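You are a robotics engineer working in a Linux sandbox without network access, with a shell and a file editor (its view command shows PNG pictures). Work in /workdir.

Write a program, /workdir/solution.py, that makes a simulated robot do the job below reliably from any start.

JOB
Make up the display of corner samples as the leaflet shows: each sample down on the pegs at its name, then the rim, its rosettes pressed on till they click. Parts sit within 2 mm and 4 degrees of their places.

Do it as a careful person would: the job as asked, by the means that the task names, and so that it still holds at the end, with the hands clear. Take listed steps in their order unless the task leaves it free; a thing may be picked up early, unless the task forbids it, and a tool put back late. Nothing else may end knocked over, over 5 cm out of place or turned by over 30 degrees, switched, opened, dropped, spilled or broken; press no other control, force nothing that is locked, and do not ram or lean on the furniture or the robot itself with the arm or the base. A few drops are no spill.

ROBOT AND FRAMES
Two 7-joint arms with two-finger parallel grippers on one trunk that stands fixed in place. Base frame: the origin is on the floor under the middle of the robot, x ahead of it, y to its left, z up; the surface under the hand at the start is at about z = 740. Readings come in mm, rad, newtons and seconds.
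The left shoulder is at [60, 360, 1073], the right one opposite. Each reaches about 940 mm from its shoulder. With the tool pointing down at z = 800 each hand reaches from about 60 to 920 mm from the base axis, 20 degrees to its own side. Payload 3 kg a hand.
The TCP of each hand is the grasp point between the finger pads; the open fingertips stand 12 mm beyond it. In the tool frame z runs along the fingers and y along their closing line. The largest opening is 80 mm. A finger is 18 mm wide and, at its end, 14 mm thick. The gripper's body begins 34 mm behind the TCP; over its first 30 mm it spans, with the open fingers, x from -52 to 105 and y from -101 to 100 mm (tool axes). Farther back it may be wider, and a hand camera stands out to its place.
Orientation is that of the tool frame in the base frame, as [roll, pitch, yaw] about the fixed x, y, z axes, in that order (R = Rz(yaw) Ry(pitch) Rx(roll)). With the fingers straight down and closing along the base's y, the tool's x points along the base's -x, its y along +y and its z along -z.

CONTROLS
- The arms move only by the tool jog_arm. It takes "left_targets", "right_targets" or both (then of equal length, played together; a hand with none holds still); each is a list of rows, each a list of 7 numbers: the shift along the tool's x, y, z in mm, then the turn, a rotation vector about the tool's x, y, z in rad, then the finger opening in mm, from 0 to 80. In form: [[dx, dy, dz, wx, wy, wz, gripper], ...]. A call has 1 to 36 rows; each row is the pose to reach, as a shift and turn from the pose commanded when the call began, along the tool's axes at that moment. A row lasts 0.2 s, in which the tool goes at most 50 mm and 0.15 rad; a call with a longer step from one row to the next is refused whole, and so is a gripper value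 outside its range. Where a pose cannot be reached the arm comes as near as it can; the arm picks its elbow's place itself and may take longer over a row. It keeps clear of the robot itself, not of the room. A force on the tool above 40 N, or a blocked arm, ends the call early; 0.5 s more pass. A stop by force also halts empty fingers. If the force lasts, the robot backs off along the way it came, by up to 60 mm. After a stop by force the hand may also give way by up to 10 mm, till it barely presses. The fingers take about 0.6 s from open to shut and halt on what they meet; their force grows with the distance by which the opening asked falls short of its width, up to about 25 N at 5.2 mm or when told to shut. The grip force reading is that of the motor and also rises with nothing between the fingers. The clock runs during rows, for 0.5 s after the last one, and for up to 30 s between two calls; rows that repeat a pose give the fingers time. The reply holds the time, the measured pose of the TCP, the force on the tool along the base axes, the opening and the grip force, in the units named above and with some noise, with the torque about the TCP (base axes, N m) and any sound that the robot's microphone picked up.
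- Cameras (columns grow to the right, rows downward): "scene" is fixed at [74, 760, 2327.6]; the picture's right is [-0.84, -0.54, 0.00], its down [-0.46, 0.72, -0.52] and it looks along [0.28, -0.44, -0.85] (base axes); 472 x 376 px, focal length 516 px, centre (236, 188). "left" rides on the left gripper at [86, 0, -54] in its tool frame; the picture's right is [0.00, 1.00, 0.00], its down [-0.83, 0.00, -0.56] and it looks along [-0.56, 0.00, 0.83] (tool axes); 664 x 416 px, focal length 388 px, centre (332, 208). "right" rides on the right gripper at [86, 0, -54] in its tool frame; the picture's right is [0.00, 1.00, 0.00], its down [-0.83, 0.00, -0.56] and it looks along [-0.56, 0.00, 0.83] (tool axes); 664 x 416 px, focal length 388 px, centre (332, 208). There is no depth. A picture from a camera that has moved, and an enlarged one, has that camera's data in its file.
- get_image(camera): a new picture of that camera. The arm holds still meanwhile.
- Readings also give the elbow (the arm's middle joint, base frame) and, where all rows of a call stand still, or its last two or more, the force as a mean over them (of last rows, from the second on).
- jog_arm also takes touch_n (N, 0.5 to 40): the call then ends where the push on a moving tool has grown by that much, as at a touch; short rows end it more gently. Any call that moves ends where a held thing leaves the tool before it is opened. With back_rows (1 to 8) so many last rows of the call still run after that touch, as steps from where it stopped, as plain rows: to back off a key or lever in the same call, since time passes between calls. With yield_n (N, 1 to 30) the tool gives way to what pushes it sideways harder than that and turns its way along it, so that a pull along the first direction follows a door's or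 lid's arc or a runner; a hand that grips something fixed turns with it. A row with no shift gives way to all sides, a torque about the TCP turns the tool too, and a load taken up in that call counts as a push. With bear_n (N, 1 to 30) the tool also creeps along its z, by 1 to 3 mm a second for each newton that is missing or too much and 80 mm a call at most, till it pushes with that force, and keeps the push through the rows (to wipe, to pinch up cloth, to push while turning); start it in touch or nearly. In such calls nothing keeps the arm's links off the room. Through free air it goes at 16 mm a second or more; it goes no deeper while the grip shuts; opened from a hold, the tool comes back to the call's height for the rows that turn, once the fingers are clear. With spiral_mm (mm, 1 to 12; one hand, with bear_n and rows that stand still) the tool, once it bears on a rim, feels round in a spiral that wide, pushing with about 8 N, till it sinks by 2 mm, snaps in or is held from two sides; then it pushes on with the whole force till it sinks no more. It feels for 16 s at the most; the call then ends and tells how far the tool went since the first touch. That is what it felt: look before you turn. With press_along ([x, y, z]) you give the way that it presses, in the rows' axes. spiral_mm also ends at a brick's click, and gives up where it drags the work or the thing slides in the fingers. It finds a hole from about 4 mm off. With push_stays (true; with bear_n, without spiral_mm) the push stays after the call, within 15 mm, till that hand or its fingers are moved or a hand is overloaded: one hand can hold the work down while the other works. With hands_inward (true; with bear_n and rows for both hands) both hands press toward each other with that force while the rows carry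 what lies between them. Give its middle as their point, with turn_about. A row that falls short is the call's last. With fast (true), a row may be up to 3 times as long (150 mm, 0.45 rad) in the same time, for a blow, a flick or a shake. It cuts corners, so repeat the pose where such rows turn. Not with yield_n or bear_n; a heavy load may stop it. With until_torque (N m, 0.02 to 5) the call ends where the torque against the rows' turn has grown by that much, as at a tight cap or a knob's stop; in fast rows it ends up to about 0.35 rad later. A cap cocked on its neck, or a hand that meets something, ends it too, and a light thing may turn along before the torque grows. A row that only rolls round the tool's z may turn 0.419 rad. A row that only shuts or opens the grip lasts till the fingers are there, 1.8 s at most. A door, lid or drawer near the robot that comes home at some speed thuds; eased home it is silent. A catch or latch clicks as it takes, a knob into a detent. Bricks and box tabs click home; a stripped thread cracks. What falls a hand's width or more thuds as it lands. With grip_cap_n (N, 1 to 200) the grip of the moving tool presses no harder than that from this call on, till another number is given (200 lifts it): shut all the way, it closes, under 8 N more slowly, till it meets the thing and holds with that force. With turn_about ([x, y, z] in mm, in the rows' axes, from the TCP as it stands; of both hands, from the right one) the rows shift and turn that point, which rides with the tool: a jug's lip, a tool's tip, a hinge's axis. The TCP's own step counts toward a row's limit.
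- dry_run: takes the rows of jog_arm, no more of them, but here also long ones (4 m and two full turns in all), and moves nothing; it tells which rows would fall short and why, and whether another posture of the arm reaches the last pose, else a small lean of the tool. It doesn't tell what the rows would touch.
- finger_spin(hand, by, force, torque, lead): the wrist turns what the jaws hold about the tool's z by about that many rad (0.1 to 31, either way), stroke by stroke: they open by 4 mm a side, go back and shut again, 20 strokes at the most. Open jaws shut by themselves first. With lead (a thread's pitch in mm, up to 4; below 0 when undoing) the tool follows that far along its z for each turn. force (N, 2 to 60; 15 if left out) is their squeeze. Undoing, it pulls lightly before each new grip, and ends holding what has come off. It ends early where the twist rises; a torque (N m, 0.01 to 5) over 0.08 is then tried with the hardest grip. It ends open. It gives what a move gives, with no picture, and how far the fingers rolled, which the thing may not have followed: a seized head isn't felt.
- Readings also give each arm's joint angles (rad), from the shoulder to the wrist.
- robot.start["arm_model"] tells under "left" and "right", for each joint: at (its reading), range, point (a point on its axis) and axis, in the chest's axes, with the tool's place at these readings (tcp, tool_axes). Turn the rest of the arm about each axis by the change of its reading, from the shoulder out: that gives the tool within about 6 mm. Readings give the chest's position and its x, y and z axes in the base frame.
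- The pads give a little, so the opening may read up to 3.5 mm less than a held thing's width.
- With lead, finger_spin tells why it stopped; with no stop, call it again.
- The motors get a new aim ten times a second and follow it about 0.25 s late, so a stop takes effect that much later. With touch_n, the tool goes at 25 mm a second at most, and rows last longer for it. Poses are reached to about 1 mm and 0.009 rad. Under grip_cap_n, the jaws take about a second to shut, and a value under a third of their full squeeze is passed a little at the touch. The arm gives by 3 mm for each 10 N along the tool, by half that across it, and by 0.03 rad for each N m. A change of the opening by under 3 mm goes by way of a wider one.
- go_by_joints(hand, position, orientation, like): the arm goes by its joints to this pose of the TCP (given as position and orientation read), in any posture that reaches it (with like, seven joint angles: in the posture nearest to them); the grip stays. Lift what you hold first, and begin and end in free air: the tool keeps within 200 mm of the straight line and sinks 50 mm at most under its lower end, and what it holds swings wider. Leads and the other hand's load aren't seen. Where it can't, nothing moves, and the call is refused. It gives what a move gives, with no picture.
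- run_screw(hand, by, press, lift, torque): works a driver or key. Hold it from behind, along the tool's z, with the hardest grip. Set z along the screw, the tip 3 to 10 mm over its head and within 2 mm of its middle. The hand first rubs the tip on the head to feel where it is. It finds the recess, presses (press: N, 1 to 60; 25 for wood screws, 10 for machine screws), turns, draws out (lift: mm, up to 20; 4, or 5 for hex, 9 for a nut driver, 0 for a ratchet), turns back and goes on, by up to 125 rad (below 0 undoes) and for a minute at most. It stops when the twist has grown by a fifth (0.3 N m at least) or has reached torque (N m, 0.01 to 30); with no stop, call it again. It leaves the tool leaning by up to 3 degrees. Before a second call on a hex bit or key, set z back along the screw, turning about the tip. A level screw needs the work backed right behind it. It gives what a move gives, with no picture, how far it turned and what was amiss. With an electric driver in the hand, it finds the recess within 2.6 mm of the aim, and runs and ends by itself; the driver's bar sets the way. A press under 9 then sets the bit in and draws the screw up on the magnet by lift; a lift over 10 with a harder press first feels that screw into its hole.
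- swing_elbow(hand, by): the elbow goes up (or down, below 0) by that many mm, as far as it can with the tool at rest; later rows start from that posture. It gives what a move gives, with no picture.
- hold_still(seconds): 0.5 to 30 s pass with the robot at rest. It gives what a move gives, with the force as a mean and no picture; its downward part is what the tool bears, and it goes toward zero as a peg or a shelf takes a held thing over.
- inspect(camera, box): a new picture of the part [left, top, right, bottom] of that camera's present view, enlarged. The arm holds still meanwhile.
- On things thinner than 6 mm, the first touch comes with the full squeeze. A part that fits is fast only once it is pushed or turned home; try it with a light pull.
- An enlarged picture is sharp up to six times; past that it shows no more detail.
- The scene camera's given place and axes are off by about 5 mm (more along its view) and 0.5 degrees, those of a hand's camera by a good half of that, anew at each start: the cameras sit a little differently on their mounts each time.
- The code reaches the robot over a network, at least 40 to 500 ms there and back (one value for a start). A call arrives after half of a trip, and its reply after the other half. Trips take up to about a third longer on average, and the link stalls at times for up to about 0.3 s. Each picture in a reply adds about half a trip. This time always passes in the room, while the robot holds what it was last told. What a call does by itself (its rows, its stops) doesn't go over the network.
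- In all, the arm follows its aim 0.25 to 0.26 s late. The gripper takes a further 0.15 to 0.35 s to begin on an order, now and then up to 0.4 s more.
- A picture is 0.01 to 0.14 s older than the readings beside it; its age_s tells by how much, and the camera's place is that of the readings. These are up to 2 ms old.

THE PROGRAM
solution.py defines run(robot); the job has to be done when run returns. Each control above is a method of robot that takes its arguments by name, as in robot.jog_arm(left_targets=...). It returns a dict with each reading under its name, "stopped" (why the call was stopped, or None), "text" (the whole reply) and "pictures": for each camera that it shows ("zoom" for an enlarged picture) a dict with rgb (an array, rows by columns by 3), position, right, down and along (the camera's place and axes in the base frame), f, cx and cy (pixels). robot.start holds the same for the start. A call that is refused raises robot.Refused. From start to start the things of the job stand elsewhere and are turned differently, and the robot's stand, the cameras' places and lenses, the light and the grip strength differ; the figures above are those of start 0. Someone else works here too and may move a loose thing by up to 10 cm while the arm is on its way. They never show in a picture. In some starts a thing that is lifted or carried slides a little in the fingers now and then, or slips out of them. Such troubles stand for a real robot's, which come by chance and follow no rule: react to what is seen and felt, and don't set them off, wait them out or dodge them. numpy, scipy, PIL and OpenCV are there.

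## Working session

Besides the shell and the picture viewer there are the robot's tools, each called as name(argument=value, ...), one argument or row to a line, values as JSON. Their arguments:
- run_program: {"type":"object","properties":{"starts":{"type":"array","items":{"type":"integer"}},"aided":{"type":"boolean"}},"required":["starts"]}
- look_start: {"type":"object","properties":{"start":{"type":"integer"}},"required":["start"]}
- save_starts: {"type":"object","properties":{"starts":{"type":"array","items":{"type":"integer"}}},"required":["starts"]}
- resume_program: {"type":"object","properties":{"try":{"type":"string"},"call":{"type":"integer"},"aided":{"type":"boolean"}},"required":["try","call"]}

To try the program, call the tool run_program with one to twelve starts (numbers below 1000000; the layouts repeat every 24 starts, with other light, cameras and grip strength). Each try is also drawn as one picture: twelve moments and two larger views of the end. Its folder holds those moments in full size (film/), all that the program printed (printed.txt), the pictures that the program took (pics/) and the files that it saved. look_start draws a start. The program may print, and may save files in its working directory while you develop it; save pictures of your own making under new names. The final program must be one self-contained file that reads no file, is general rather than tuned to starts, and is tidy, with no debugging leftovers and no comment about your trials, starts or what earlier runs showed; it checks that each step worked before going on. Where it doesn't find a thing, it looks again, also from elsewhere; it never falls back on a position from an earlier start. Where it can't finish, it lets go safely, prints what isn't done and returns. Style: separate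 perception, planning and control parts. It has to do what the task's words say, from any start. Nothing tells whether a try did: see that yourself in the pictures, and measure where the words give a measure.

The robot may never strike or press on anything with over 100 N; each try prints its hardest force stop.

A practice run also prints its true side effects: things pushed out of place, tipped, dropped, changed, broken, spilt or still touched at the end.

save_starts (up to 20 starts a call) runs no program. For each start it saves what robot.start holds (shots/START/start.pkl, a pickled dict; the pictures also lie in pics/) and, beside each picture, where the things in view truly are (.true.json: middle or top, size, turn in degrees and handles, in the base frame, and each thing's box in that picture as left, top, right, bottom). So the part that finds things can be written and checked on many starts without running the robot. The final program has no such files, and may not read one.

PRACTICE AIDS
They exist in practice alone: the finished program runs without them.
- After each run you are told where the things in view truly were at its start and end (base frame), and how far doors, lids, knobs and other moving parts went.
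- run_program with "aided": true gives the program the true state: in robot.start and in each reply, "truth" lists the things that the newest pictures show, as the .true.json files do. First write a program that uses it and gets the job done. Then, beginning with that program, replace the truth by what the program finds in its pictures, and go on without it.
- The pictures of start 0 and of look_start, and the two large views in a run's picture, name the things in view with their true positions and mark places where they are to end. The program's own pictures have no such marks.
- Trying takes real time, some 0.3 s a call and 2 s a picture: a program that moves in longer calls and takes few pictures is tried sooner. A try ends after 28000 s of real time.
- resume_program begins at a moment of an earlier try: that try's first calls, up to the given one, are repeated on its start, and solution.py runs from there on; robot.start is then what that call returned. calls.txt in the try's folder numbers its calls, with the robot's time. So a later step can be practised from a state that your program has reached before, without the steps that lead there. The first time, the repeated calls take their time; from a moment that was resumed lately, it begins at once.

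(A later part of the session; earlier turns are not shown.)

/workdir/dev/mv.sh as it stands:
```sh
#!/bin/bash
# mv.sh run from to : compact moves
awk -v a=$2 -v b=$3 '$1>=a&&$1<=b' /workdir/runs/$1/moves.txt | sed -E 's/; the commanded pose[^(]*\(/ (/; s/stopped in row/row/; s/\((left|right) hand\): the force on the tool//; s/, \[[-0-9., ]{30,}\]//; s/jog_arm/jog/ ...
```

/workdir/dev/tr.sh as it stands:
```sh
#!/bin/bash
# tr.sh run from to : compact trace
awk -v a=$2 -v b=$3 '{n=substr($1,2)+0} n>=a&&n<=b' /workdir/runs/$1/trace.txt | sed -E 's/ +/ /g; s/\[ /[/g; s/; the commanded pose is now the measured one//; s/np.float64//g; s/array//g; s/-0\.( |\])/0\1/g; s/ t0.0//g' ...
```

```bash
cd /workdir; cat src/00_head.py src/10_kit.py src/50_arm.py
```

```text
"""Makes up the display of corner samples: samples on their pegs, then the rim, then the rosettes.

The file has five parts: geometry, the kit's shapes, perception, planning and control.
Lengths are in mm and angles in rad. A pose is a 4 x 4 matrix.
"""
from dataclasses import dataclass, field
from functools import cache
from itertools import accumulate

import cv2
import numpy as np
from scipy.ndimage import binary_fill_holes, distance_transform_edt
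from scipy.optimize import least_squares, linear_sum_assignment
from scipy.spatial import ConvexHull
from scipy.spatial.distance import cdist
from scipy.spatial.transform import Rotation

# ======================================================================================
# Geometry
# ======================================================================================

DEG = np.pi / 180
UP = np.array([0.0, 0.0, 1.0])


def unit(v):
    v = np.asarray(v, float)
    return v / np.maximum(np.linalg.norm(v, axis=-1, keepdims=True), 1e-12)


def pose(position=(0, 0, 0), turn=(0, 0, 0)):
    """The pose with that position and rotation vector."""
    m = np.eye(4)
    m[:3, :3] = cv2.Rodrigues(np.asarray(turn, float))[0]
    m[:3, 3] = position
    return m


def flat_pose(x, y, z, yaw):
    return pose((x, y, z), (0, 0, yaw))


def raised(where, height):
    return pose(height * UP) @ where


def inverse(m):
    out = np.eye(4)
    out[:3, :3] = m[:3, :3].T
    out[:3, 3] = -m[:3, :3].T @ m[:3, 3]
    return out


def apply(m, points):
    return np.asarray(points, float) @ m[:3, :3].T + m[:3, 3]


def turn_of(m):
    return Rotation.from_matrix(m[:3, :3]).as_rotvec()


def yaw_of(m):
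    return np.arctan2(m[1, 0], m[0, 0])


def tilt_of(m):
    return np.arccos(np.clip(m[2, 2], -1, 1))


def nearest_angle(angle, to):
    return to + (angle - to + np.pi) % (2 * np.pi) - np.pi


def box(x, y, z):
    """The six numbers (middle, half sizes) of the box with these spans."""
    spans = np.sort(np.array([x, y, z], float))
    return np.r_[spans.mean(1), np.diff(spans)[:, 0] / 2]


CORNER_SIGNS = np.array([[i, j, k] for i in (-1, 1) for j in (-1, 1) for k in (-1, 1)], float)


def box_corners(b, margin=0.0):
    return b[:3] + CORNER_SIGNS * (b[3:] + margin)


def surface_points(boxes, spacing):
    points = []
    for b in boxes:
        axes = [np.linspace(-1, 1, int(2 * half / spacing) + 2) for half in b[3:]]
        cube = np.stack(np.meshgrid(*axes), -1).reshape(-1, 3)
        points.append(b[:3] + b[3:] * cube[np.abs(cube).max(1) == 1])
    return np.vstack(points)


def hull_planes(points):
    """Outward planes (n, d) of the convex hull: n . p + d < 0 inside."""
    planes = ConvexHull(points).equations
    return planes[np.unique(planes.round(4), axis=0, return_index=True)[1]]


def moved_planes(m, planes):
    normals = planes[:, :3] @ m[:3, :3].T
    return np.c_[normals, planes[:, 3] - normals @ m[:3, 3]]


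# ======================================================================================
# The kit: what the leaflet asks for, and the shapes of the parts
# ======================================================================================

# Names on the board from left to right, far row first. The leaflet's steps 2 to 5 fill it in
# this order, three samples a step.
ROWS = (("gold", "black", "red", "white", "green", "walnut"),
        ("blue", "silver", "orange", "plum", "pine", "pink"))

LEG, LEG_WIDTH, LEG_BEVEL = 85.0, 18.0, 0.2
# Cross sections of the mouldings as (distance from the outer edge, height).
PROFILES = {
    "flat": [(0, 16.4), (1.1, 17.6), (16.9, 17.6), (18, 16.4)],
    "step": [(0, 19.1), (0.9, 20), (7.2, 20), (8.1, 17.2), (12.6, 17.2), (13.5, 13.9), (18, 13.7)],
    "cove": [(0, 19.2), (1.1, 20.3), (3.8, 20.3), (5.4, 17.6), (9.9, 14.9), (14.3, 13.8),
             (16.1, 15), (18, 13.5)],
    "round": [(0, 13.3), (1.4, 16.6), (4.5, 18.9), (9, 20), (13.5, 18.9), (16.6, 16.6), (18, 13.3)],
}
SAMPLE_PROFILE = {"gold": "cove", "silver": "cove", "white": "step", "blue": "step", "pink": "step",
                  "red": "round", "walnut": "round", "plum": "round",
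                  "black": "flat", "green": "flat", "orange": "flat", "pine": "flat"}

# Their colours against the board's felt: brightness, red against green, blue against green.
COLOURS = {"gold": (-0.25, 0.26, -0.9), "black": (-0.88, 0.05, -0.04), "red": (-0.4, 0.95, -0.08),
           "white": (0.35, 0.02, -0.04), "green": (-0.43, -0.48, -0.4), "walnut": (-0.47, 0.22, -0.13),
           "blue": (-0.35, -0.27, 0.48), "silver": (0.17, -0.01, -0.01), "orange": (-0.25, 0.56, -0.76),
           "plum": (-0.29, 0.41, 0.47), "pine": (0.12, 0.17, -0.36), "pink": (0.25, 0.36, 0.1),
           "short": (-0.2, 0.26, -0.39), "long": (-0.2, 0.26, -0.39), "rosette": (-0.6, 0.18, -0.75)}
KIT = [*ROWS[0], *ROWS[1], *["short"] * 2, *["long"] * 2, *["rosette"] * 4]

RAIL_WIDTH, RAIL_HEIGHT, RAIL_BEVEL = 22.0, 14.0, 0.17
RAIL_LENGTH = {"short": 304.0, "long": 364.0}
RAIL_HOLE = 3.7
ROSETTE_PROFILE = [(10.5, 0), (10.5, 9.3), (8, 9.7), (6.9, 12.6), (3.5, 14.1)]   # (radius, height)
ROSETTE_BEVEL = 0.15

# The board's frame is in the middle of its top, x toward the far row, y toward the tips.
BOARD_THICKNESS = 14.5
ROW_X, FIRST_TIP_Y, SLOT_PITCH = 65.46, 148.8, 45.456
PEG_AT, PEG_HEIGHT = 60.0, 7.0
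POST_X, POST_Y, POST_HEIGHT = 141.0, 171.0, 21.0
TRAY_HEIGHT = 11.0
LEAFLET_WIDTH, LEAFLET_HEIGHT, LEAFLET_LEAN = 420.0, 297.0, 30 * DEG


class Shape:
    """A body in its own frame: points on its edges, convex hulls that hide, boxes that collide."""

    def __init__(self, spacing, boxes=(), middle=(0, 0, 0)):
        self.spacing = spacing
        self.boxes = np.array(boxes, float).reshape(-1, 6)
        self.middle = np.array(middle, float)
        self.hulls = []
        self.skin = np.zeros((0, 3))        # points on top, where its colour is read
        self.edge_rows = []

    def add_edge(self, a, b, normal_1, normal_2, printed=False):
        a, b = np.asarray(a, float), np.asarray(b, float)
        length = np.linalg.norm(b - a)
        count = max(1, round(length / self.spacing))
        sharp = printed or np.dot(normal_1, normal_2) < np.cos(40 * DEG)
        for k in range(count):
            self.edge_rows.append([*(a + (b - a) * (k + 0.5) / count), *((b - a) / length),
                                   *normal_1, *normal_2, length / count, sharp])

    def add_print(self, corners, closed=True, normal=UP):
        """Lines drawn on a face."""
        ends = list(corners[1:]) + ([corners[0]] if closed else [])
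        for a, b in zip(corners, ends):
            self.add_edge(a, b, normal, normal, printed=True)

    def add_loft(self, rings):
        """The solid through these rings, which run anticlockwise seen from the last one."""
        rings = np.asarray(rings, float)
        after = np.roll(rings, -1, axis=1)
        sides = unit(np.cross(after[1:] - rings[:-1], rings[1:] - after[:-1]))
        caps = unit(np.cross(rings, after).sum(1))
        faces = np.concatenate([np.broadcast_to(-caps[0], sides[:1].shape), sides,
                                np.broadcast_to(caps[-1], sides[:1].shape)])
        for i, ring in enumerate(rings):
            for j, point in enumerate(ring):
                self.add_edge(point, after[i, j], faces[i, j], faces[i + 1, j])
                if i + 1 < len(rings):
                    self.add_edge(point, rings[i + 1, j], sides[i, j], sides[i, j - 1])

    def done(self):
        table = np.array(self.edge_rows)
        self.points, self.tangents = table[:, 0:3], table[:, 3:6]
        self.normals = table[:, 6:12].reshape(-1, 2, 3)
        self.lengths, self.sharp = table[:, 12], table[:, 13] > 0
        self.weights = self.lengths.copy()
        return self


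def circle(x, y, z, radius, count=24):
    angles = np.arange(count) * 2 * np.pi / count
    return np.c_[x + radius * np.cos(angles), y + radius * np.sin(angles), np.full(count, z)]


def sample_shape(top):
    """Origin under the outer corner; the legs run along x and y."""
    height = max(z for _, z in top)
    shape = Shape(3.0, [box((0, LEG), (0, LEG_WIDTH), (0, height)),
                        box((0, LEG_WIDTH), (0, LEG), (0, height))], (28, 28, 9))
    top = [(np.interp(w, (0, LEG_WIDTH), (LEG_BEVEL, LEG_WIDTH - LEG_BEVEL)), z) for w, z in top]
    section = [(LEG_BEVEL, 0), (LEG_WIDTH - LEG_BEVEL, 0)] + top[::-1]
    shape.add_loft([[(w, LEG, z) for w, z in section], [(w, w, z) for w, z in section],
                    [(LEG, w, z) for w, z in section]])
    for (w0, z0), (w1, z1) in zip(top, top[1:]):
        slab = np.array([(along, w, z) for w, high in ((w0 - 0.3, z0), (w1 + 0.3, z1))
                         for z in (0, high) for along in (w, LEG)])
        slab[:, :2] = np.clip(slab[:, :2], LEG_BEVEL, [LEG, LEG_WIDTH - LEG_BEVEL])
        shape.hulls += [hull_planes(slab), hull_planes(slab[:, [1, 0, 2]])]
    skin = np.array([(along, w, np.interp(w, *zip(*top)))
                     for along in np.arange(16, 81, 4) for w in (3.5, 6, 9, 12, 14.5)])
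    shape.skin = np.vstack([skin, skin[:, [1, 0, 2]]])
    return shape.done()


def rail_shape(kind):
    """Origin under the middle, x along the rail. Short rails have the lower half of each lap."""
    end, half = RAIL_LENGTH[kind] / 2 - RAIL_BEVEL, RAIL_WIDTH / 2 - RAIL_BEVEL
    neck, lap = end - RAIL_WIDTH - RAIL_BEVEL, RAIL_HEIGHT / 2
    cuts = np.linspace(-end, end, 7)
    shape = Shape(4.0, [box(x, (-half, half), (0, RAIL_HEIGHT)) for x in zip(cuts, cuts[1:])],
                  (0, 0, lap))
    side = [(-end, 0), (end, 0), (end, lap), (neck, lap), (neck, RAIL_HEIGHT),
            (-neck, RAIL_HEIGHT), (-neck, lap), (-end, lap)]
    tongue = (0, lap)
    if kind == "long":
        side = [(x, RAIL_HEIGHT - z) for x, z in side[::-1]]
        tongue = (lap, RAIL_HEIGHT)
    shape.add_loft([[(x, y, z) for x, z in side] for y in (half, -half)])
    for sign in (-1, 1):
        shape.add_print(circle(sign * (end - half), 0, tongue[1], RAIL_HOLE, 12))
        if kind == "long":
            shape.add_print([(sign * neck, y, RAIL_HEIGHT) for y in (-half, half)], closed=False)
    shape.hulls = [hull_planes(box_corners(box(x, (-half, half), z)))
                   for x, z in (((-neck, neck), (0, RAIL_HEIGHT)), ((-end, end), tongue))]
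    shape.skin = np.array([(x, y, RAIL_HEIGHT) for x in np.arange(5 - neck, neck, 10)
                           for y in (-6, 0, 6)])
    shape.done()
    shape.weights[abs(shape.points[:, 0]) > neck - 1] *= 3      # only its ends tell a rail from a plank
    return shape


def rosette_shape():
    """Origin under the middle."""
    radius, height = ROSETTE_PROFILE[0][0], ROSETTE_PROFILE[-1][1]
    shape = Shape(2.5, [box((-radius, radius), (-radius, radius), (0, height))], (0, 0, 6))
    shape.add_loft([circle(0, 0, z, r - ROSETTE_BEVEL) for r, z in ROSETTE_PROFILE])
    shape.add_print(circle(0, 0, 0, RAIL_HOLE, 12), normal=-UP)
    shape.hulls = [hull_planes(np.vstack([circle(0, 0, z, r, 12) for r, z in rings]))
                   for rings in (ROSETTE_PROFILE[:2], ROSETTE_PROFILE[2:])]
    shape.skin = np.vstack([circle(0, 0, height, 2, 4), circle(0, 0, height - 0.7, 5, 10),
                            circle(0, 0, 9.6, 9, 12)])
    shape.done()
    shape.weights[np.linalg.norm(shape.points, axis=1) < 5] *= 4      # only its hole tells it upside down
    return shape


def slot_pose(row, column):
    """Where a sample belongs, in the board's frame."""
    return flat_pose(ROW_X * (1 - 2 * row), FIRST_TIP_Y - column * SLOT_PITCH, 0, 225 * DEG)


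SLOTS = {name: slot_pose(i, j) for i, row in enumerate(ROWS) for j, name in enumerate(row)}
POSTS = [(x, y) for x in (POST_X, -POST_X) for y in (POST_Y, -POST_Y)]


def board_shape():
    """Its edges are the printed outlines, less the stretches that labels and pegs cover."""
    pins = [(x, y, POST_HEIGHT) for x, y in POSTS]
    pins += [apply(slot, peg) for slot in SLOTS.values()
             for peg in ((PEG_AT, 9, PEG_HEIGHT), (9, PEG_AT, PEG_HEIGHT))]
    slab = box((-POST_X - 11, POST_X + 11), (-POST_Y - 11, POST_Y + 11), (-BOARD_THICKNESS, 0))
    shape = Shape(4.0, [slab] + [box((x - 3, x + 3), (y - 3, y + 3), (0, z)) for x, y, z in pins])
    w = LEG_WIDTH
    lines = [((0, 2), (0, 83)), ((w, 22), (w, 52)), ((w, 70), (w, 83)), ((2, LEG), (16, LEG)),
             ((2, 0), (9, 0)), ((68, 0), (83, 0)), ((70, w), (83, w)), ((LEG, 2), (LEG, 16))]
    for slot in SLOTS.values():
        for line in lines:
            shape.add_print(apply(slot, np.c_[np.array(line), [0, 0]]), closed=False)
    return shape.done()


def slab_shape():
    """The upper edges of the board and of its felt, and its posts and pegs."""
    shape = Shape(3.0)
    for inset, z in ((0.4, -0.5), (RAIL_WIDTH, 0)):
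        corners = (BOARD.boxes[0, 3:5] - inset) * [(1, 1), (-1, 1), (-1, -1), (1, -1)]
        shape.add_print(np.c_[corners, np.full(4, z)])
    for x, y, _, radius, _, half in BOARD.boxes[1:]:
        shape.add_loft([circle(x, y, 2 * half - drop, radius - inset, 12)
                        for drop, inset in ((2 * half, 0), (2, 0), (0, 1.3))])
    return shape.done()


def assembly(members):
    """One shape made of several, each given with its pose."""
    shape = Shape(0)
    for member, where in members:
        rows = np.array(member.edge_rows)
        turned = (rows[:, 3:12].reshape(-1, 3, 3) @ where[:3, :3].T).reshape(-1, 9)
        shape.edge_rows += np.c_[apply(where, rows[:, :3]), turned, rows[:, 12:]].tolist()
        shape.hulls += [moved_planes(where, planes) for planes in member.hulls]
    return shape.done()


def leaflet_shape():
    """Its lower edges. The origin is where its plane meets the table, x away from the reader."""
    shape = Shape(8.0)
    slope = np.array([np.sin(LEAFLET_LEAN), 0, np.cos(LEAFLET_LEAN)])
    shape.add_print([rise * slope + (0, side * LEAFLET_WIDTH / 2, 0)
                     for side, rise in ((1, 120), (1, 4.5), (-1, 4.5), (-1, 120))], closed=False)
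    return shape.done()


SAMPLE_SHAPES = {name: sample_shape(top) for name, top in PROFILES.items()}
SHAPES = {**{name: SAMPLE_SHAPES[profile] for name, profile in SAMPLE_PROFILE.items()},
          "short": rail_shape("short"), "long": rail_shape("long"), "rosette": rosette_shape()}
BOARD, LEAFLET = board_shape(), leaflet_shape()
SLAB = slab_shape()


def kind_of(name):
    return "sample" if name in SLOTS else name


def holes_of(name):
    """Where such a part takes its pegs or posts."""
    if name in RAIL_LENGTH:
        return [(sign * (RAIL_LENGTH[name] - RAIL_WIDTH) / 2, 0, 0) for sign in (1, -1)]
    return [(0, 0, 0)] if name == "rosette" else [(PEG_AT, 9, 0), (9, PEG_AT, 0)]


def press_points(name):
    """Where to press such a part down."""
    if name in RAIL_LENGTH:
        return [(sign * (RAIL_LENGTH[name] / 2 - 42), 0, RAIL_HEIGHT) for sign in (1, -1)]
    top = 2 * SHAPES[name].boxes[0, 5]
    return [(0, 0, top)] if name == "rosette" else [(45, 9, top), (9, 45, top)]


def seats_of(name):
    """The poses in the board's frame at which such a part may end."""
    if name in SLOTS:
        return [SLOTS[name]]
    if name == "short":
        return [flat_pose(0, y, 0, 0) for y in (POST_Y, -POST_Y)]
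    if name == "long":
        return [flat_pose(x, 0, 0, np.pi / 2) for x in (POST_X, -POST_X)]
    return [flat_pose(x, y, RAIL_HEIGHT, 0) for x, y in POSTS]


@cache
def likenesses(name):
    """The turns about its own z that leave such a part as it was."""
    count = {"sample": 1, "short": 2, "long": 2, "rosette": 36}[kind_of(name)]
    return np.array([flat_pose(0, 0, 0, 2 * np.pi * k / count) for k in range(count)])


def finger_boxes(gap):
    """Pads first, then the two shanks, in the tool's frame."""
    g = gap / 2
    return np.array([box((-9, 9), (s * g, s * (g + 14.5)), (-7.5, 11.5)) for s in (1, -1)]
                    + [box((-10.5, 10.5), (s * (g + 5), s * (g + 27)), (-35, -7.5)) for s in (1, -1)])


# ======================================================================================
# Control: one arm
# ======================================================================================

class Link:
    """The robot, its newest readings, and the sounds that it has picked up."""

    def __init__(self, robot):
        self.robot, self.readings, self.heard = robot, dict(robot.start), ""

    def call(self, control, **arguments):
        reply = getattr(self.robot, control)(**arguments)
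        self.readings.update(reply)
        self.heard += reply.get("heard") or ""
        return reply


class Arm:
    MAX_ROWS, MAX_TURN = 19, 0.13
    GIVE = 0.3        # mm for each newton along the tool

    def __init__(self, link, side):
        self.link, self.side = link, side
        self.reach = Reach(side, link.readings)
        self.opening = float(np.clip(self.gap, 0, 80))
        self.load = None
        self.camera = camera_from([(self.pose, stated_camera(link.readings["pictures"][side]))])

    def reading(self, name):
        return np.array(self.link.readings[f"{self.side}_{name}"], float)

    @property
    def pose(self):
        return pose(self.reading("position"),
                    Rotation.from_euler("xyz", self.reading("orientation")).as_rotvec())

    @property
    def gap(self):
        return float(self.reading("finger_gap"))

    def miss(self, target):
        """How far the tool is from the target, in mm and rad."""
        error = inverse(self.pose) @ target
        return np.linalg.norm(error[:3, 3]), np.linalg.norm(turn_of(error))

    def jog(self, poses, **options):
        steps = [inverse(self.pose) @ where for where in poses]
        rows = [[*map(float, np.r_[step[:3, 3], turn_of(step)]), self.opening] for step in steps]
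        return self.link.call("jog_arm", **{f"{self.side}_targets": rows}, **options)

    def path_to(self, target, step):
        return self.reach.path(self.pose, target, step, self.MAX_TURN, -self.reading("joint angles")[6])

    def move(self, target, opening=None, step=40.0, rest=1, **options):
        """Goes straight to the target and rests there for some rows. Gives the last reply."""
        if opening is not None:
            self.opening = float(opening)
        for _ in range(6):
            path = self.path_to(target, step)
            last = len(path) <= self.MAX_ROWS
            reply = self.jog(path + [target] * rest if last else path[:self.MAX_ROWS], **options)
            if last or reply["stopped"]:
                break
        return reply

    def swing(self, target):
        """Goes to the target by the joints, which brings the elbow back on top. Gives the last reply."""
        try:
            return self.link.call("go_by_joints", hand=self.side, position=target[:3, 3].tolist(),
                                  orientation=Rotation.from_matrix(target[:3, :3]).as_euler("xyz").tolist(),
                                  like=self.reach.joints_for(target).tolist())
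        except self.link.robot.Refused:
            return self.move(target, step=25)

    def lower(self, depth, touch):
        """Goes straight down, slowly at the end, till the push reaches touch."""
        depths = np.r_[np.arange(5, depth - 6, 5), np.arange(depth, max(depth - 8, 0), -2)[::-1], depth]
        return self.jog([raised(self.pose, -d) for d in depths], touch_n=touch)

    def ease(self):
        """Takes back most of the push with which the tool bears down."""
        push = self.reading("contact_force")[2]
        if push > 5:
            self.jog([raised(self.pose, self.GIVE * (push - 3))])

    def align(self, target, points, tolerance):
        """Corrects the tool's pose till these points on it stand over their places. Gives what is left."""
        for attempt in range(6):
            miss = np.linalg.norm((apply(self.pose, points) - apply(target, points)) * [1, 1, 0.3], axis=1).max()
            if miss < tolerance * (1 + 0.15 * attempt) or attempt == 5:
                return miss
            if self.move(target, step=10, rest=2)["stopped"]:
                return np.inf

    def set_fingers(self, opening):
        """Opens or shuts the fingers and waits till they have come to rest."""
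        self.opening = float(opening)
        for _ in range(4):
            self.link.call("jog_arm", **{f"{self.side}_targets": [[0.0] * 6 + [self.opening]] * 2})
            if abs(self.gap - opening) < 1.5 or self.reading("gripper_force") > 10:
                break

    def look(self, zoom=None):
        """A view from the hand's camera; zoom is a box of its picture to enlarge."""
        if zoom is None:
            picture = self.link.call("get_image", camera=self.side)["pictures"][self.side]
        else:
            picture = self.link.call("inspect", camera=self.side, box=zoom)["pictures"]["zoom"]
        return View(picture, self.camera, self.gap)
```

```bash
cd /workdir; cat runs/026_start9/printed.txt | cut -c1-200 | tail -30; grep -n "long" runs/026_start9/trace.txt | head -5 | cut -c1-200; cat dev/dbg.py
```

```text
Setback: the walnut sample is not where it was.
Setback: a long rail does not sit in its place.
Setback: a long rail does not sit in its place.
Setback: a long rail does not go onto its place.
Setback: a long rail does not go onto its place.
Setback: a long rail does not go onto its place.
Setback: a long rail does not go onto its place.
Setback: a long rail does not go onto its place.
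Setback: a long rail does not go onto its place.
Setback: a long rail does not go onto its place.
Setback: a long rail does not sit in its place.
Stopped: a long rail could not be seated.
Not done: a long rail, a long rail, a rosette, a rosette, a rosette, a rosette.
162:[442]   refit long True [ 0.6  0.1 -0. ] r[0. 0. 0.] q0.78 pics [91, 92]
163:[445]   refit long True [-0.  -0.1 -0. ] r[0.  0.  0.1] q0.78 pics [93, 91, 92]
164:[445] MOVE long right [ 679.8 -440.4  750.1] y0.1 t0.0 spot [20.5  0. ] lean 0 open 38 off [0. 0.] c0.1 spare100 -> 1 [513.7 -65.6 753.6] y90.0 t0.0 t 901.4
175:[482]   refit long True [-1.6  0.7  7. ] r[ 0.   0.  -0.4] q0.66 pics [96, 97]
179:[496]   refit long True [-0.1 -0.   0. ] r[ 0. -0.  0.] q0.68 pics [98, 99]


# ---- development logging (not part of the solution)
import pickle,time,traceback
np.set_printoptions(precision=1,suppress=True,linewidth=200)
TC=[0]; _G=open('moves.txt','w'); _F=open('trace.txt','w'); LOG=[]; _N=[0]; JOB=[]
def tr(*a): print(f'[{_N[0]}]',*a,file=_F,flush=True)
_call=Link.call
def call(self,control,**k):
    t0=time.time()
    try: r=_call(self,control,**k)
    except Exception as e: _N[0]+=1; tr('   !! refused',control,e,k if control!='jog_arm' else ''); raise
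    _N[0]+=1; TC[0]+=time.time()-t0
    if 'time_s' in r and 'left_position' in r: print(_N[0],r['time_s'],control,r.get('stopped'),*[(s,r[s+'_position'],r[s+'_joint angles'],r[s+'_contact_force'],r[s+'_finger_gap']) for s in SIDES if s+'_targets' in k or k.get('hand')==s],r.get('heard',''),file=_G,flush=True)
    x={a:b for a,b in r.items() if not a.startswith(('left_','right_','chest','time','truth','pictures','text','stopped','stops so','left joints','right joints','hardest'))}
    if (r.get('stopped') and 'as much as was asked' not in r['stopped']) or (x and control=='jog_arm' and not all('stopped' in a for a in x)): tr('   !!',r.get('time_s'),r.get('stopped'),x)
    return r
Link.call=call
_look=Arm.look
def look(self,zoom=None):
    v=_look(self,zoom); v.n=len(LOG)
    LOG.append((f'{_N[0]}',self.side,dict(jpg=cv2.imencode('.png',v.rgb.astype(np.uint8))[1],position=v.stated[:3,3],right=v.stated[:3,0],down=v.stated[:3,1],along=v.stated[:3,2],f=v.f,cx=v.centre[0],cy=v.centre[1]),dict(gap=v.gap,cam=self.camera.__dict__))); return v
Arm.look=look
def ps(m): return 'None' if m is None else f'{m[:3,3]} y{yaw_of(m)/DEG:.1f} t{tilt_of(m)/DEG:.1f}'
def delta(a,b,shape):
    return f'{apply(b,shape.middle)-apply(a,shape.middle)} r{turn_of(inverse(a)@b)/DEG}'
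def wrap(cls,name,after,before=None):
    f=getattr(cls,name)
    def g(self,*a,**k):
        b=before(self,*a,**k) if before else None
        r=f(self,*a,**k); after(self,r,b,*a,**k); return r
    setattr(cls,name,g)
def state(job): return dict(board=job.scene.board,parts=[(p.name,p.pose,p.place) for p in job.scene.parts],cams={s:a.camera.__dict__ for s,a in job.arms.items()},floor=cv2.imencode('.png',np.uint16(np.minimum(job.scene.floor,2000)))[1],leaflet=getattr(job.scene,'leaflet',None),low=flat_pose(*job.scene.grid.low+(560,800),job.scene.table+BOARD_THICKNESS,0),fixed=cv2.imencode('.png',np.uint16(job.scene.fixed*10))[1],colour=job.scene.table_colour)
STATES={}
def snap(job): STATES[_N[0]]=state(job)
wrap(Job,'survey',lambda s,r,b:(tr('board',ps(s.scene.board),'leaf',ps(inverse(s.scene.board)@s.scene.leaflet),'missing',[p.name for p in s.scene.missing()],[(p.name,p.middle,round(tilt_of(p.pose)/DEG)) for p in s.scene.known() if p.name=='rosette' or tilt_of(p.pose)>.01]),snap(s)),lambda s:JOB.append(s))
wrap(Job,'find_missing',lambda s,r,b,*a:(b or a) and tr('find_missing',a,b,'->',[(p.name,ps(p.pose)) for p in s.scene.parts if p.name in b or p.pose is None],'pic',len(LOG)),lambda s,*a:[p.name for p in s.scene.missing()])
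wrap(Scene,'refit',lambda s,r,b,p,v,sl:tr('  refit',p.name,r,delta(b,p.pose,p.shape) if r else '',f'q{Q[0]:.2f}','pics',[w.n for w in v]),lambda s,p,v,sl:p.pose)
Q=[0]; _rf=resting_fit
def resting_fit(*a):
    f=_rf(*a); Q[0]=f.quality; return f
wrap(Job,'take',lambda s,r,b,arm,m:tr('  took gap',arm.gap,'twist',round(arm.reach.twist(arm.pose)/DEG),'q7',round(-arm.reading('joint angles')[6]/DEG),'elbow',arm.reading('elbow').round()),lambda s,arm,m:tr('MOVE',m.part.name,arm.side,ps(m.part.pose),'spot',m.pick.hold.spot[:2,3],'lean',round(np.linalg.norm(tool_lean(m.pick.tool))/DEG),'open',m.pick.opening,'off',(inverse(m.pick.stance)@m.pick.tool-m.pick.hold.tool)[1:3,3],f'c{m.pick.cost:.1f} spare{arm.reach.spare(m.pick.tool):.0f}','->',m.place,ps(m.target),'t',s.link.readings['time_s']))
_fs=fit_shape; FQ=[]
def fit_shape(*a,**k):
    f=_fs(*a,**k); FQ.append(round(float(f.quality),2)); del FQ[:-2]; return f
wrap(Job,'fit_in_hand',lambda s,r,b,arm,v:tr('  inhand',r,'d',apply(inverse(b@arm.load.hold.spot)@arm.load.where@arm.load.hold.spot,(0,0,10))-(0,0,10),'r',(turn_of(inverse(b@arm.load.hold.spot)@arm.load.where@arm.load.hold.spot)/DEG).round(2).tolist(),FQ,'pic',len(LOG)-1),lambda s,arm,v:arm.load.where)
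wrap(Job,'lower',lambda s,r,b,arm,m:tr('  lowered',round(r,1),'F',arm.reading('contact_force'),'xy',(arm.pose@arm.load.where-m.target)[:2,3],'al',AL[-1]))
wrap(Job,'snap_on',lambda s,r,b,arm,h:tr('  snap',r,(arm.pose-b)[:3,3]+h*UP,'F',arm.reading('contact_force')),lambda s,arm,h:arm.pose)
_chk=Scene.check; CH=[None]
def check(self,part,where,views):
    f=_chk(self,part,where,views); CH[0]=(f and (delta(where,f.pose,part.shape),round(float(f.quality),2)),FQ[-1],[v.n for v in views]); return f
Scene.check=check
wrap(Job,'sits',lambda s,r,b,p,*a:tr('  sits',p.name,r,CH[0]))
wrap(Scene,'follow_board',lambda s,r,b,v,p,*a:tr('  board',(apply(r,p)-p)[:2],round(yaw_of(r)*1000,1),FQ[-1]))
wrap(Job,'review',lambda s,r,b:snap(s),lambda s:tr('REVIEW'))
wrap(Arm,'align',lambda s,r,b,*a:AL.append((_N[0]-b,round(float(r),2))),lambda s,*a:_N[0]); AL=[]
wrap(Job,'press',lambda s,r,b,p,f:tr('  press',p,round(r,1)))
wrap(Job,'install',lambda s,r,b,p:snap(s))
wrap(Job,'recover',lambda *a:0,lambda s,t:(tr('RECOVER',t),snap(s)))
_run=run
def run(robot):
    t0=time.time()
    try: _run(robot)
    except Exception: traceback.print_exc(file=_F); raise
    finally:
        tr('END real',round(time.time()-t0),'in calls',round(TC[0]),'cpu',round(time.process_time())); pickle.dump(LOG,open('log.pkl','wb')); pickle.dump(STATES,open('states.pkl','wb'))
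```

```bash
cd /workdir; dev/tr.sh 026_start9 380 720 170
```

```text
[382] press [544.8 105.4 767.6] 1.0
[386] board [-0.1 -0.1] 0.3 0.65
[386] sits short True (('[0.2 0 0. ] r[0. 0. 0.1]', 0.84), 0.84, [79, 80])
[390] refit short True [-0.3 -0.4 0. ] r[0. 0 0.2] q0.74 pics [81, 82]
[393] refit short True [0 0 0] r[0 0. 0.] q0.73 pics [83, 81, 82]
[393] MOVE short left [663.4 366.3 750.1] y178.1 spot [0. 0.] lean 0 open 38 off [0 0.] c0.0 spare100 -> None [454.7 -20.6 739.1] y-90.0 t 809.2
[397] took gap 21.3 twist 2 q7 2 elbow [300. 361. 1297.]
[399] inhand True d [0 -0.1 -1.5] r [-0.0, -0.0, -0.18] [0.97, 0.97] pic 84
[408] refit short True [-0.3 -0.4 0. ] r[0 0. 0.1] q0.87 pics [85, 86]
[411] refit short True [0. 0. 0] r[0 0 0.] q0.85 pics [87, 85, 86]
[411] MOVE short right [454.9 -21. 739.1] y-90.3 spot [-65.5 0. ] lean 0 open 38 off [0. 0.] c0.9 spare100 -> 1 [654.6 -236.7 753.6] y-0.0 t 840.9
[415] took gap 21.6 twist 54 q7 54 elbow [204. -260. 1345.]
[417] inhand True d [0 0.2 0.3] r [0.01, 0.01, -0.19] [0.9, 0.56] pic 88
[417] board [0. 0.] -0.1 0.7
[423] lowered 0.4 F [2.7 1. 0.3] xy [0.5 -0.7] al (5, 1.19)
[430] press [764.6 -236.8 767.6] 1.0
[434] press [544.6 -236.7 767.6] 1.2
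[438] board [0. 0.] -0.0 0.68
[438] sits short True (('[0. 0.4 0 ] r[0 0. 0.1]', 0.75), 0.75, [89, 90])
[442] refit long True [0.6 0.1 0 ] r[0. 0. 0.] q0.78 pics [91, 92]
[445] refit long True [0 -0.1 0 ] r[0. 0. 0.1] q0.78 pics [93, 91, 92]
[445] MOVE long right [679.8 -440.4 750.1] y0.1 spot [20.5 0. ] lean 0 open 38 off [0. 0.] c0.1 spare100 -> 1 [513.7 -65.6 753.6] y90.0 t 901.4
[449] took gap 21.5 twist 7 q7 8 elbow [318. -390. 1273.]
[451] inhand True d [0. 0.1 0.3] r [-0.0, -0.13, -0.04] [0.96, 0.97] pic 94
[451] board [0. 0.] 0.1 0.73
[455] lowered 13.4 F [0. -0.4 -0.4] xy [-1.2 0.1] al (3, 0.44)
[458] inhand True d [0. 0 0] r [0.0, -0.26, -0.0] [0.97, 0.9] pic 95
[458] board [0. 0] -0.0 0.7
[464] lowered 3.7 F [-0.3 -0.2 0.9] xy [0.5 0. ] al (5, 2.3)
[472] press [513.8 74.4 767.6] 8.0
[478] press [513.7 -205.6 767.6] 2.0
[482] board [0 0.] -0.2 0.59
[482] refit long True [-1.6 0.7 7. ] r[0. 0. -0.4] q0.66 pics [96, 97]
[487] press [513.8 74.4 767.6] 8.1
[492] press [513.6 -205.6 767.6] 1.1
[496] board [0. 0.] -0.2 0.62
[496] refit long True [-0.1 0 0. ] r[0. 0 0.] q0.68 pics [98, 99]
[496] RECOVER a long rail does not sit in its place
[502] refit long True [0.1 -0.4 0 ] r[0. 0 -0.1] q0.81 pics [100, 101]
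[505] refit long True [-0.1 0.1 0. ] r[0. 0 0.] q0.81 pics [102, 100, 101]
[505] MOVE long right [668.4 -566.9 739.1] y174.3 spot [115.9 0. ] lean 10 open 34 off [0 0.] c5.6 spare26 -> 1 [513.7 -65.6 761.6] y90.0 t 1019.3
[509] took gap 21.6 twist 192 q7 180 elbow [233. -492. 1314.]
[512] inhand True d [0 0 -0.4] r [0.0, 0.23, 0.19] [0.94, 0.94] pic 103
[512] board [0 0.] -0.2 0.77
[517] lowered 13.0 F [0.2 0.1 0.8] xy [-0.1 -0.4] al (4, 0.46)
[524] press [513.8 74.5 767.6] 15.0
[530] press [513.6 -205.5 767.6] 14.9
[534] board [0 0.] -0.1 0.58
[534] refit long True [2.3 -2.2 7. ] r[0 0. 0.2] q0.54 pics [104, 105]
[539] press [513.8 74.5 767.6] 15.0
[545] press [513.6 -205.5 767.6] 15.3
[549] board [0 0.] -0.1 0.57
[549] refit long True [2.3 0.8 7. ] r[0 0 0.2] q0.60 pics [106, 107]
[549] RECOVER a long rail does not sit in its place
[555] refit long True [-2.1 -0.2 6.7] r[-3.4 0.5 -0.1] q0.75 pics [108, 109]
[559] refit long True [0.1 0. 0 ] r[0. 0. -0.1] q0.83 pics [110, 108, 109]
[559] MOVE long right [514.4 -65. 767.4] y89.9 t3.5 spot [0. 0.] lean 3 open 38 off [0 0.8] c0.8 spare89 -> None [439.7 -65.4 739.1] y90.0 t 1126.9
[563] took gap 21.6 twist 52 q7 51 elbow [231. -250. 1325.]
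[565] inhand True d [0. 0. 0] r [0.0, -0.55, -0.17] [0.97, 0.97] pic 111
[574] refit long True [-0.7 -2.1 0 ] r[0. 0 0] q0.78 pics [112, 113]
[577] refit long True [0. 0.7 0. ] r[0 0. 0.] q0.79 pics [114, 112, 113]
[577] MOVE long left [438.7 -67.2 739.1] y89.9 spot [-115.9 0. ] lean 10 open 38 off [0 0] c3.2 spare73 -> 1 [513.7 -65.5 761.6] y-90.1 t 1158.7
[581] took gap 21.3 twist 36 q7 36 elbow [206. 241. 1339.]
[583] inhand True d [0 -0.1 0.4] r [-0.01, -0.09, 0.1] [0.9, 0.9] pic 115
[583] board [0 0] 0.0 0.65
[589] lowered 14.0 F [-0.1 0.4 0.1] xy [0.9 -0.2] al (5, 1.03)
[592] inhand True d [0 0. 0.1] r [-0.01, -0.05, -0.02] [0.91, 0.91] pic 116
[592] board [0. 0] 0.2 0.65
[598] lowered 13.9 F [-1.1 -0.5 0. ] xy [0.1 -0.7] al (5, 1.17)
[601] inhand True d [0 0. 0.] r [-0.01, -0.03, -0.02] [0.91, 0.91] pic 117
[601] board [0. 0] 0.0 0.65
[606] lowered 14.1 F [0.4 -0.1 -0.4] xy [0.1 -0.5] al (4, 0.83)
[609] inhand True d [0 0 0.1] r [-0.01, 0.01, -0.03] [0.9, 0.9] pic 118
[609] board [0 0] 0.0 0.64
[611] lowered 14.1 F [0. -0.5 -0.4] xy [0.7 -0.5] al (1, 0.51)
[612] RECOVER a long rail does not go onto its place
[615] inhand True d [0. 0 -0.4] r [0.0, 0.12, -0.04] [0.93, 0.93] pic 119
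[623] refit long True [-0.2 -0.2 0. ] r[0 0 0.] q0.79 pics [120, 121]
[627] refit long True [0. 0.1 0. ] r[0. 0. 0] q0.81 pics [122, 120, 121]
[627] MOVE long left [439.2 -66.6 739.1] y-89.9 spot [-115.9 0. ] lean 10 open 38 off [0. 0.] c3.2 spare73 -> 1 [513.7 -65.6 761.6] y-90.0 t 1236.1
[631] took gap 21.3 twist 36 q7 36 elbow [204. 238. 1339.]
[633] inhand True d [0 -0.1 0.4] r [-0.0, -0.1, -0.01] [0.9, 0.9] pic 123
[633] board [0 0] -0.0 0.65
[639] lowered 14.0 F [0.4 -0.3 0.6] xy [-0.1 -0.4] al (5, 1.1)
[642] inhand True d [0 0 0.] r [0.0, -0.04, -0.03] [0.9, 0.9] pic 124
[642] board [0 0.] 0.0 0.64
[646] lowered 14.0 F [0.9 0.1 -0.4] xy [0. -0.7] al (3, 0.59)
[649] inhand True d [0 0 0.] r [0.0, 0.0, -0.01] [0.9, 0.9] pic 125
[649] board [0 0.] 0.0 0.65
[652] lowered 14.0 F [-0.4 -0.7 0.5] xy [0. -0.1] al (2, 0.63)
[655] inhand True d [0 0. 0.] r [-0.0, 0.02, -0.0] [0.9, 0.9] pic 126
[655] board [0 0] -0.0 0.65
[661] lowered 14.2 F [0.6 -0.5 0.8] xy [-0.1 -0.7] al (5, 0.6)
[662] RECOVER a long rail does not go onto its place
[665] inhand True d [0 0 -0.3] r [-0.01, 0.3, -0.01] [0.92, 0.92] pic 127
[673] refit long True [-0.2 -0.5 0. ] r[0 0 0.] q0.80 pics [128, 129]
[676] refit long True [0. 0.2 0. ] r[0 0. 0.] q0.81 pics [130, 128, 129]
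[676] MOVE long left [441.3 -65.5 739.1] y-89.7 spot [-115.9 0. ] lean 10 open 38 off [0. 0.] c3.2 spare73 -> 1 [513.7 -65.6 761.6] y-90.0 t 1312.9
[680] took gap 21.5 twist 37 q7 37 elbow [207. 243. 1338.]
[682] inhand True d [0. -0.1 0.4] r [-0.0, 0.37, 0.18] [0.9, 0.9] pic 131
[682] board [0. 0] 0.0 0.64
[684] lowered 14.0 F [0.2 -0.5 -0.5] xy [-0.2 0.5] al (1, 0.53)
[687] inhand True d [0. 0. 0.1] r [0.0, -0.01, -0.01] [0.9, 0.9] pic 132
[687] board [0. 0] 0.0 0.66
[692] lowered 13.8 F [0.5 0.1 0. ] xy [-0.1 -0.3] al (4, 0.54)
[695] inhand True d [0. 0. 0.] r [0.0, 0.03, -0.02] [0.9, 0.9] pic 133
[695] board [0 0] 0.0 0.65
[698] lowered 13.9 F [0.3 -0.7 0.5] xy [0.1 -0.1] al (2, 0.48)
[701] inhand True d [0. 0. 0] r [0.0, 0.06, -0.03] [0.9, 0.9] pic 134
[701] board [0. 0] 0.0 0.65
[704] lowered 13.8 F [0.6 -0.7 0.4] xy [1.1 -1.2] al (2, 0.38)
[705] RECOVER a long rail does not go onto its place
[708] inhand True d [0. 0 -0.3] r [0.0, 0.34, -0.04] [0.92, 0.92] pic 135
[716] refit long True [-0.1 -0.4 0. ] r[0 0 0] q0.77 pics [136, 137]
[720] refit long True [0 0.2 0. ] r[0 0. 0.] q0.79 pics [138, 136, 137]
[720] MOVE long left [440. -66.3 739.1] y-90.0 spot [-115.9 0. ] lean 10 open 38 off [0. 0.] c3.2 spare73 -> 1 [513.7 -65.7 761.6] y-90.0 t 1383.1
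```

```bash
cd /workdir/dev; cat t_v.py; python3 t_v.py 026_start9 94 95 96 97 98 99; ls ../runs/026_start9 ../runs/026_start9/film; cd ..; dev/mv.sh 026_start9 449 496
```

```text
from lib import *
V=views(sys.argv[1]); ims=[]
for k in sys.argv[2:]:
    v=V[int(k)]; im=cv2.resize(np.clip(v.rgb,0,255).astype(np.uint8),(664,416))[::-1,::-1].copy(); cv2.putText(im,k,(5,20),0,.6,(255,255,0),2); ims.append(im)
while len(ims)%2: ims.append(ims[0]*0)
save(np.vstack([np.hstack(ims[i:i+2]) for i in range(0,len(ims),2)]))
../runs/026_start9:
calls.txt
film
film.png
log.pkl
moves.txt
pics
printed.txt
solution.py
states.pkl
trace.txt

../runs/026_start9/film:
00_0s.png
01_47s.png
02_122s.png
03_173s.png
04_272s.png
05_423s.png
06_647s.png
07_839s.png
08_1036s.png
09_1213s.png
10_1495s.png
11_1794s.png
449 909.9 jog ('right' [699.8 -440.5 811.8] [0.4 -0.4 -0.4] 21.5) 
450 912.1 gj ('right' [513.8 -45.4 809.8] [-1.4 0.6 -0.5] 21.5) 
452 914.4 jog ('right' [514.4 -45.4 793.1] [-0.5 0.3 -1.0] 21.5) 
453 915.8 jog ('right' [514.4 -45.3 792.3] [-0.7 1.0 0.2] 21.5) 
454 917.1 jog ('right' [513.5 -45.5 792.1] [-0.4 0.3 0.2] 21.5) 
455 918.7 jog row 4  changed by  ('right' [512.6 -45.5 780.7] [0.0 -0.4 -0.4] 21.5) 
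456 920.5 jog ('right' [512.8 -45.3 803.8] [0.2 -0.5 -1.1] 21.5) 
457 922.1 jog ('right' [513.7 -46.4 809.9] [0.3 -0.4 -0.5] 21.5) 
459 924.3 jog ('right' [513.5 -45.2 792.8] [0.4 -0.8 -0.6] 21.5) 
460 925.7 jog ('right' [514.7 -45.9 792.7] [0.2 -0.8 -0.6] 21.5) 
461 927.1 jog ('right' [512.2 -46.3 792.2] [0.4 -0.3 -1.0] 21.5) 
462 928.5 jog ('right' [514.6 -45.0 792.3] [-0.2 0.3 -1.3] 21.5) 
463 929.9 jog ('right' [514.7 -46.2 792.0] [0.2 0.2 0.3] 21.5) 
464 932.2 jog row 8  changed by  ('right' [514.2 -45.8 771.0] [-0.3 -0.2 0.9] 21.5) 
465 934.2 jog ('right' [514.2 -45.8 771.0] [0.2 0.2 0.3] 26.5) 
466 936.4 jog ('right' [514.6 -45.7 815.1] [0.3 0.6 1.2] 26.5) 
467 939.3 gj ('right' [399.3 -380.4 1060.2] [0.6 0.5 1.1] 26.5) 
468 942.1 gj ('left' [514.6 74.6 821.4] [-0.2 0.9 0.2] 35.2) 
469 944.0 jog ('left' [514.6 74.5 821.5] [0.8 0.2 0.2] 0.0) 
470 945.6 jog ('left' [512.9 73.9 802.4] [-1.0 -0.8 0.4] 0.0) 
471 947.5 jog row 5  changed by  ('left' [514.0 73.7 787.1] [0.3 -0.2 -0.4] 0.0) 
472 949.5 jog ('left' [512.6 74.0 821.3] [0.0 0.3 0.8] 0.0) 
473 952.3 gj ('left' [400.0 380.0 1060.2] [0.0 -0.2 -0.3] 0.0) 
474 954.9 gj ('right' [513.6 -206.0 821.2] [0.3 -0.5 -0.6] 26.5) 
475 956.3 jog ('right' [513.6 -205.6 821.3] [-0.4 0.1 -0.3] 0.0) 
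476 957.9 jog ('right' [513.6 -205.5 803.5] [0.9 -0.4 -0.7] 0.0) 
477 960.5 jog row 9  changed by  ('right' [513.2 -206.0 781.1] [0.4 -0.3 0.0] 0.0) 
478 962.6 jog ('right' [513.4 -206.7 821.6] [-0.3 -1.1 -0.6] 0.0) 
479 964.5 gj ('right' [517.1 -206.1 882.1] [-1.0 0.4 0.1] 0.0) 
481 967.7 gj ('right' [517.3 73.7 881.9] [-0.1 1.0 0.1] 0.0) 
483 973.0 gj ('right' [400.7 -379.6 1059.8] [0.2 -0.2 -0.3] 0.0) 
484 975.7 gj ('left' [514.1 73.9 821.0] [-0.3 -1.1 0.0] 0.0) 
485 977.2 jog ('left' [513.9 75.2 803.8] [-0.8 0.6 -0.4] 0.0) 
486 979.0 jog row 5  changed by  ('left' [513.4 73.8 787.2] [-0.9 0.3 -0.3] 0.0) 
487 981.0 jog ('left' [514.1 74.9 820.6] [-0.4 -0.3 0.9] 0.0) 
488 983.8 gj ('left' [399.8 379.7 1060.2] [-0.3 -0.1 -0.8] 0.0) 
489 986.3 gj ('right' [514.0 -205.5 821.2] [1.0 0.2 -0.3] 0.0) 
490 987.9 jog ('right' [513.8 -205.1 802.8] [-0.1 0.1 -0.5] 0.0) 
491 990.5 jog row 9  changed by  ('right' [512.9 -206.2 780.2] [-0.4 -0.9 0.2] 0.0) 
492 992.7 jog ('right' [513.1 -206.2 821.3] [-0.2 -1.0 0.3] 0.0) 
493 994.6 gj ('right' [517.4 -205.4 881.8] [1.0 -0.2 -0.6] 0.0) 
495 997.2 gj ('right' [517.0 74.2 881.6] [0.0 0.4 -0.5] 0.0) 
```

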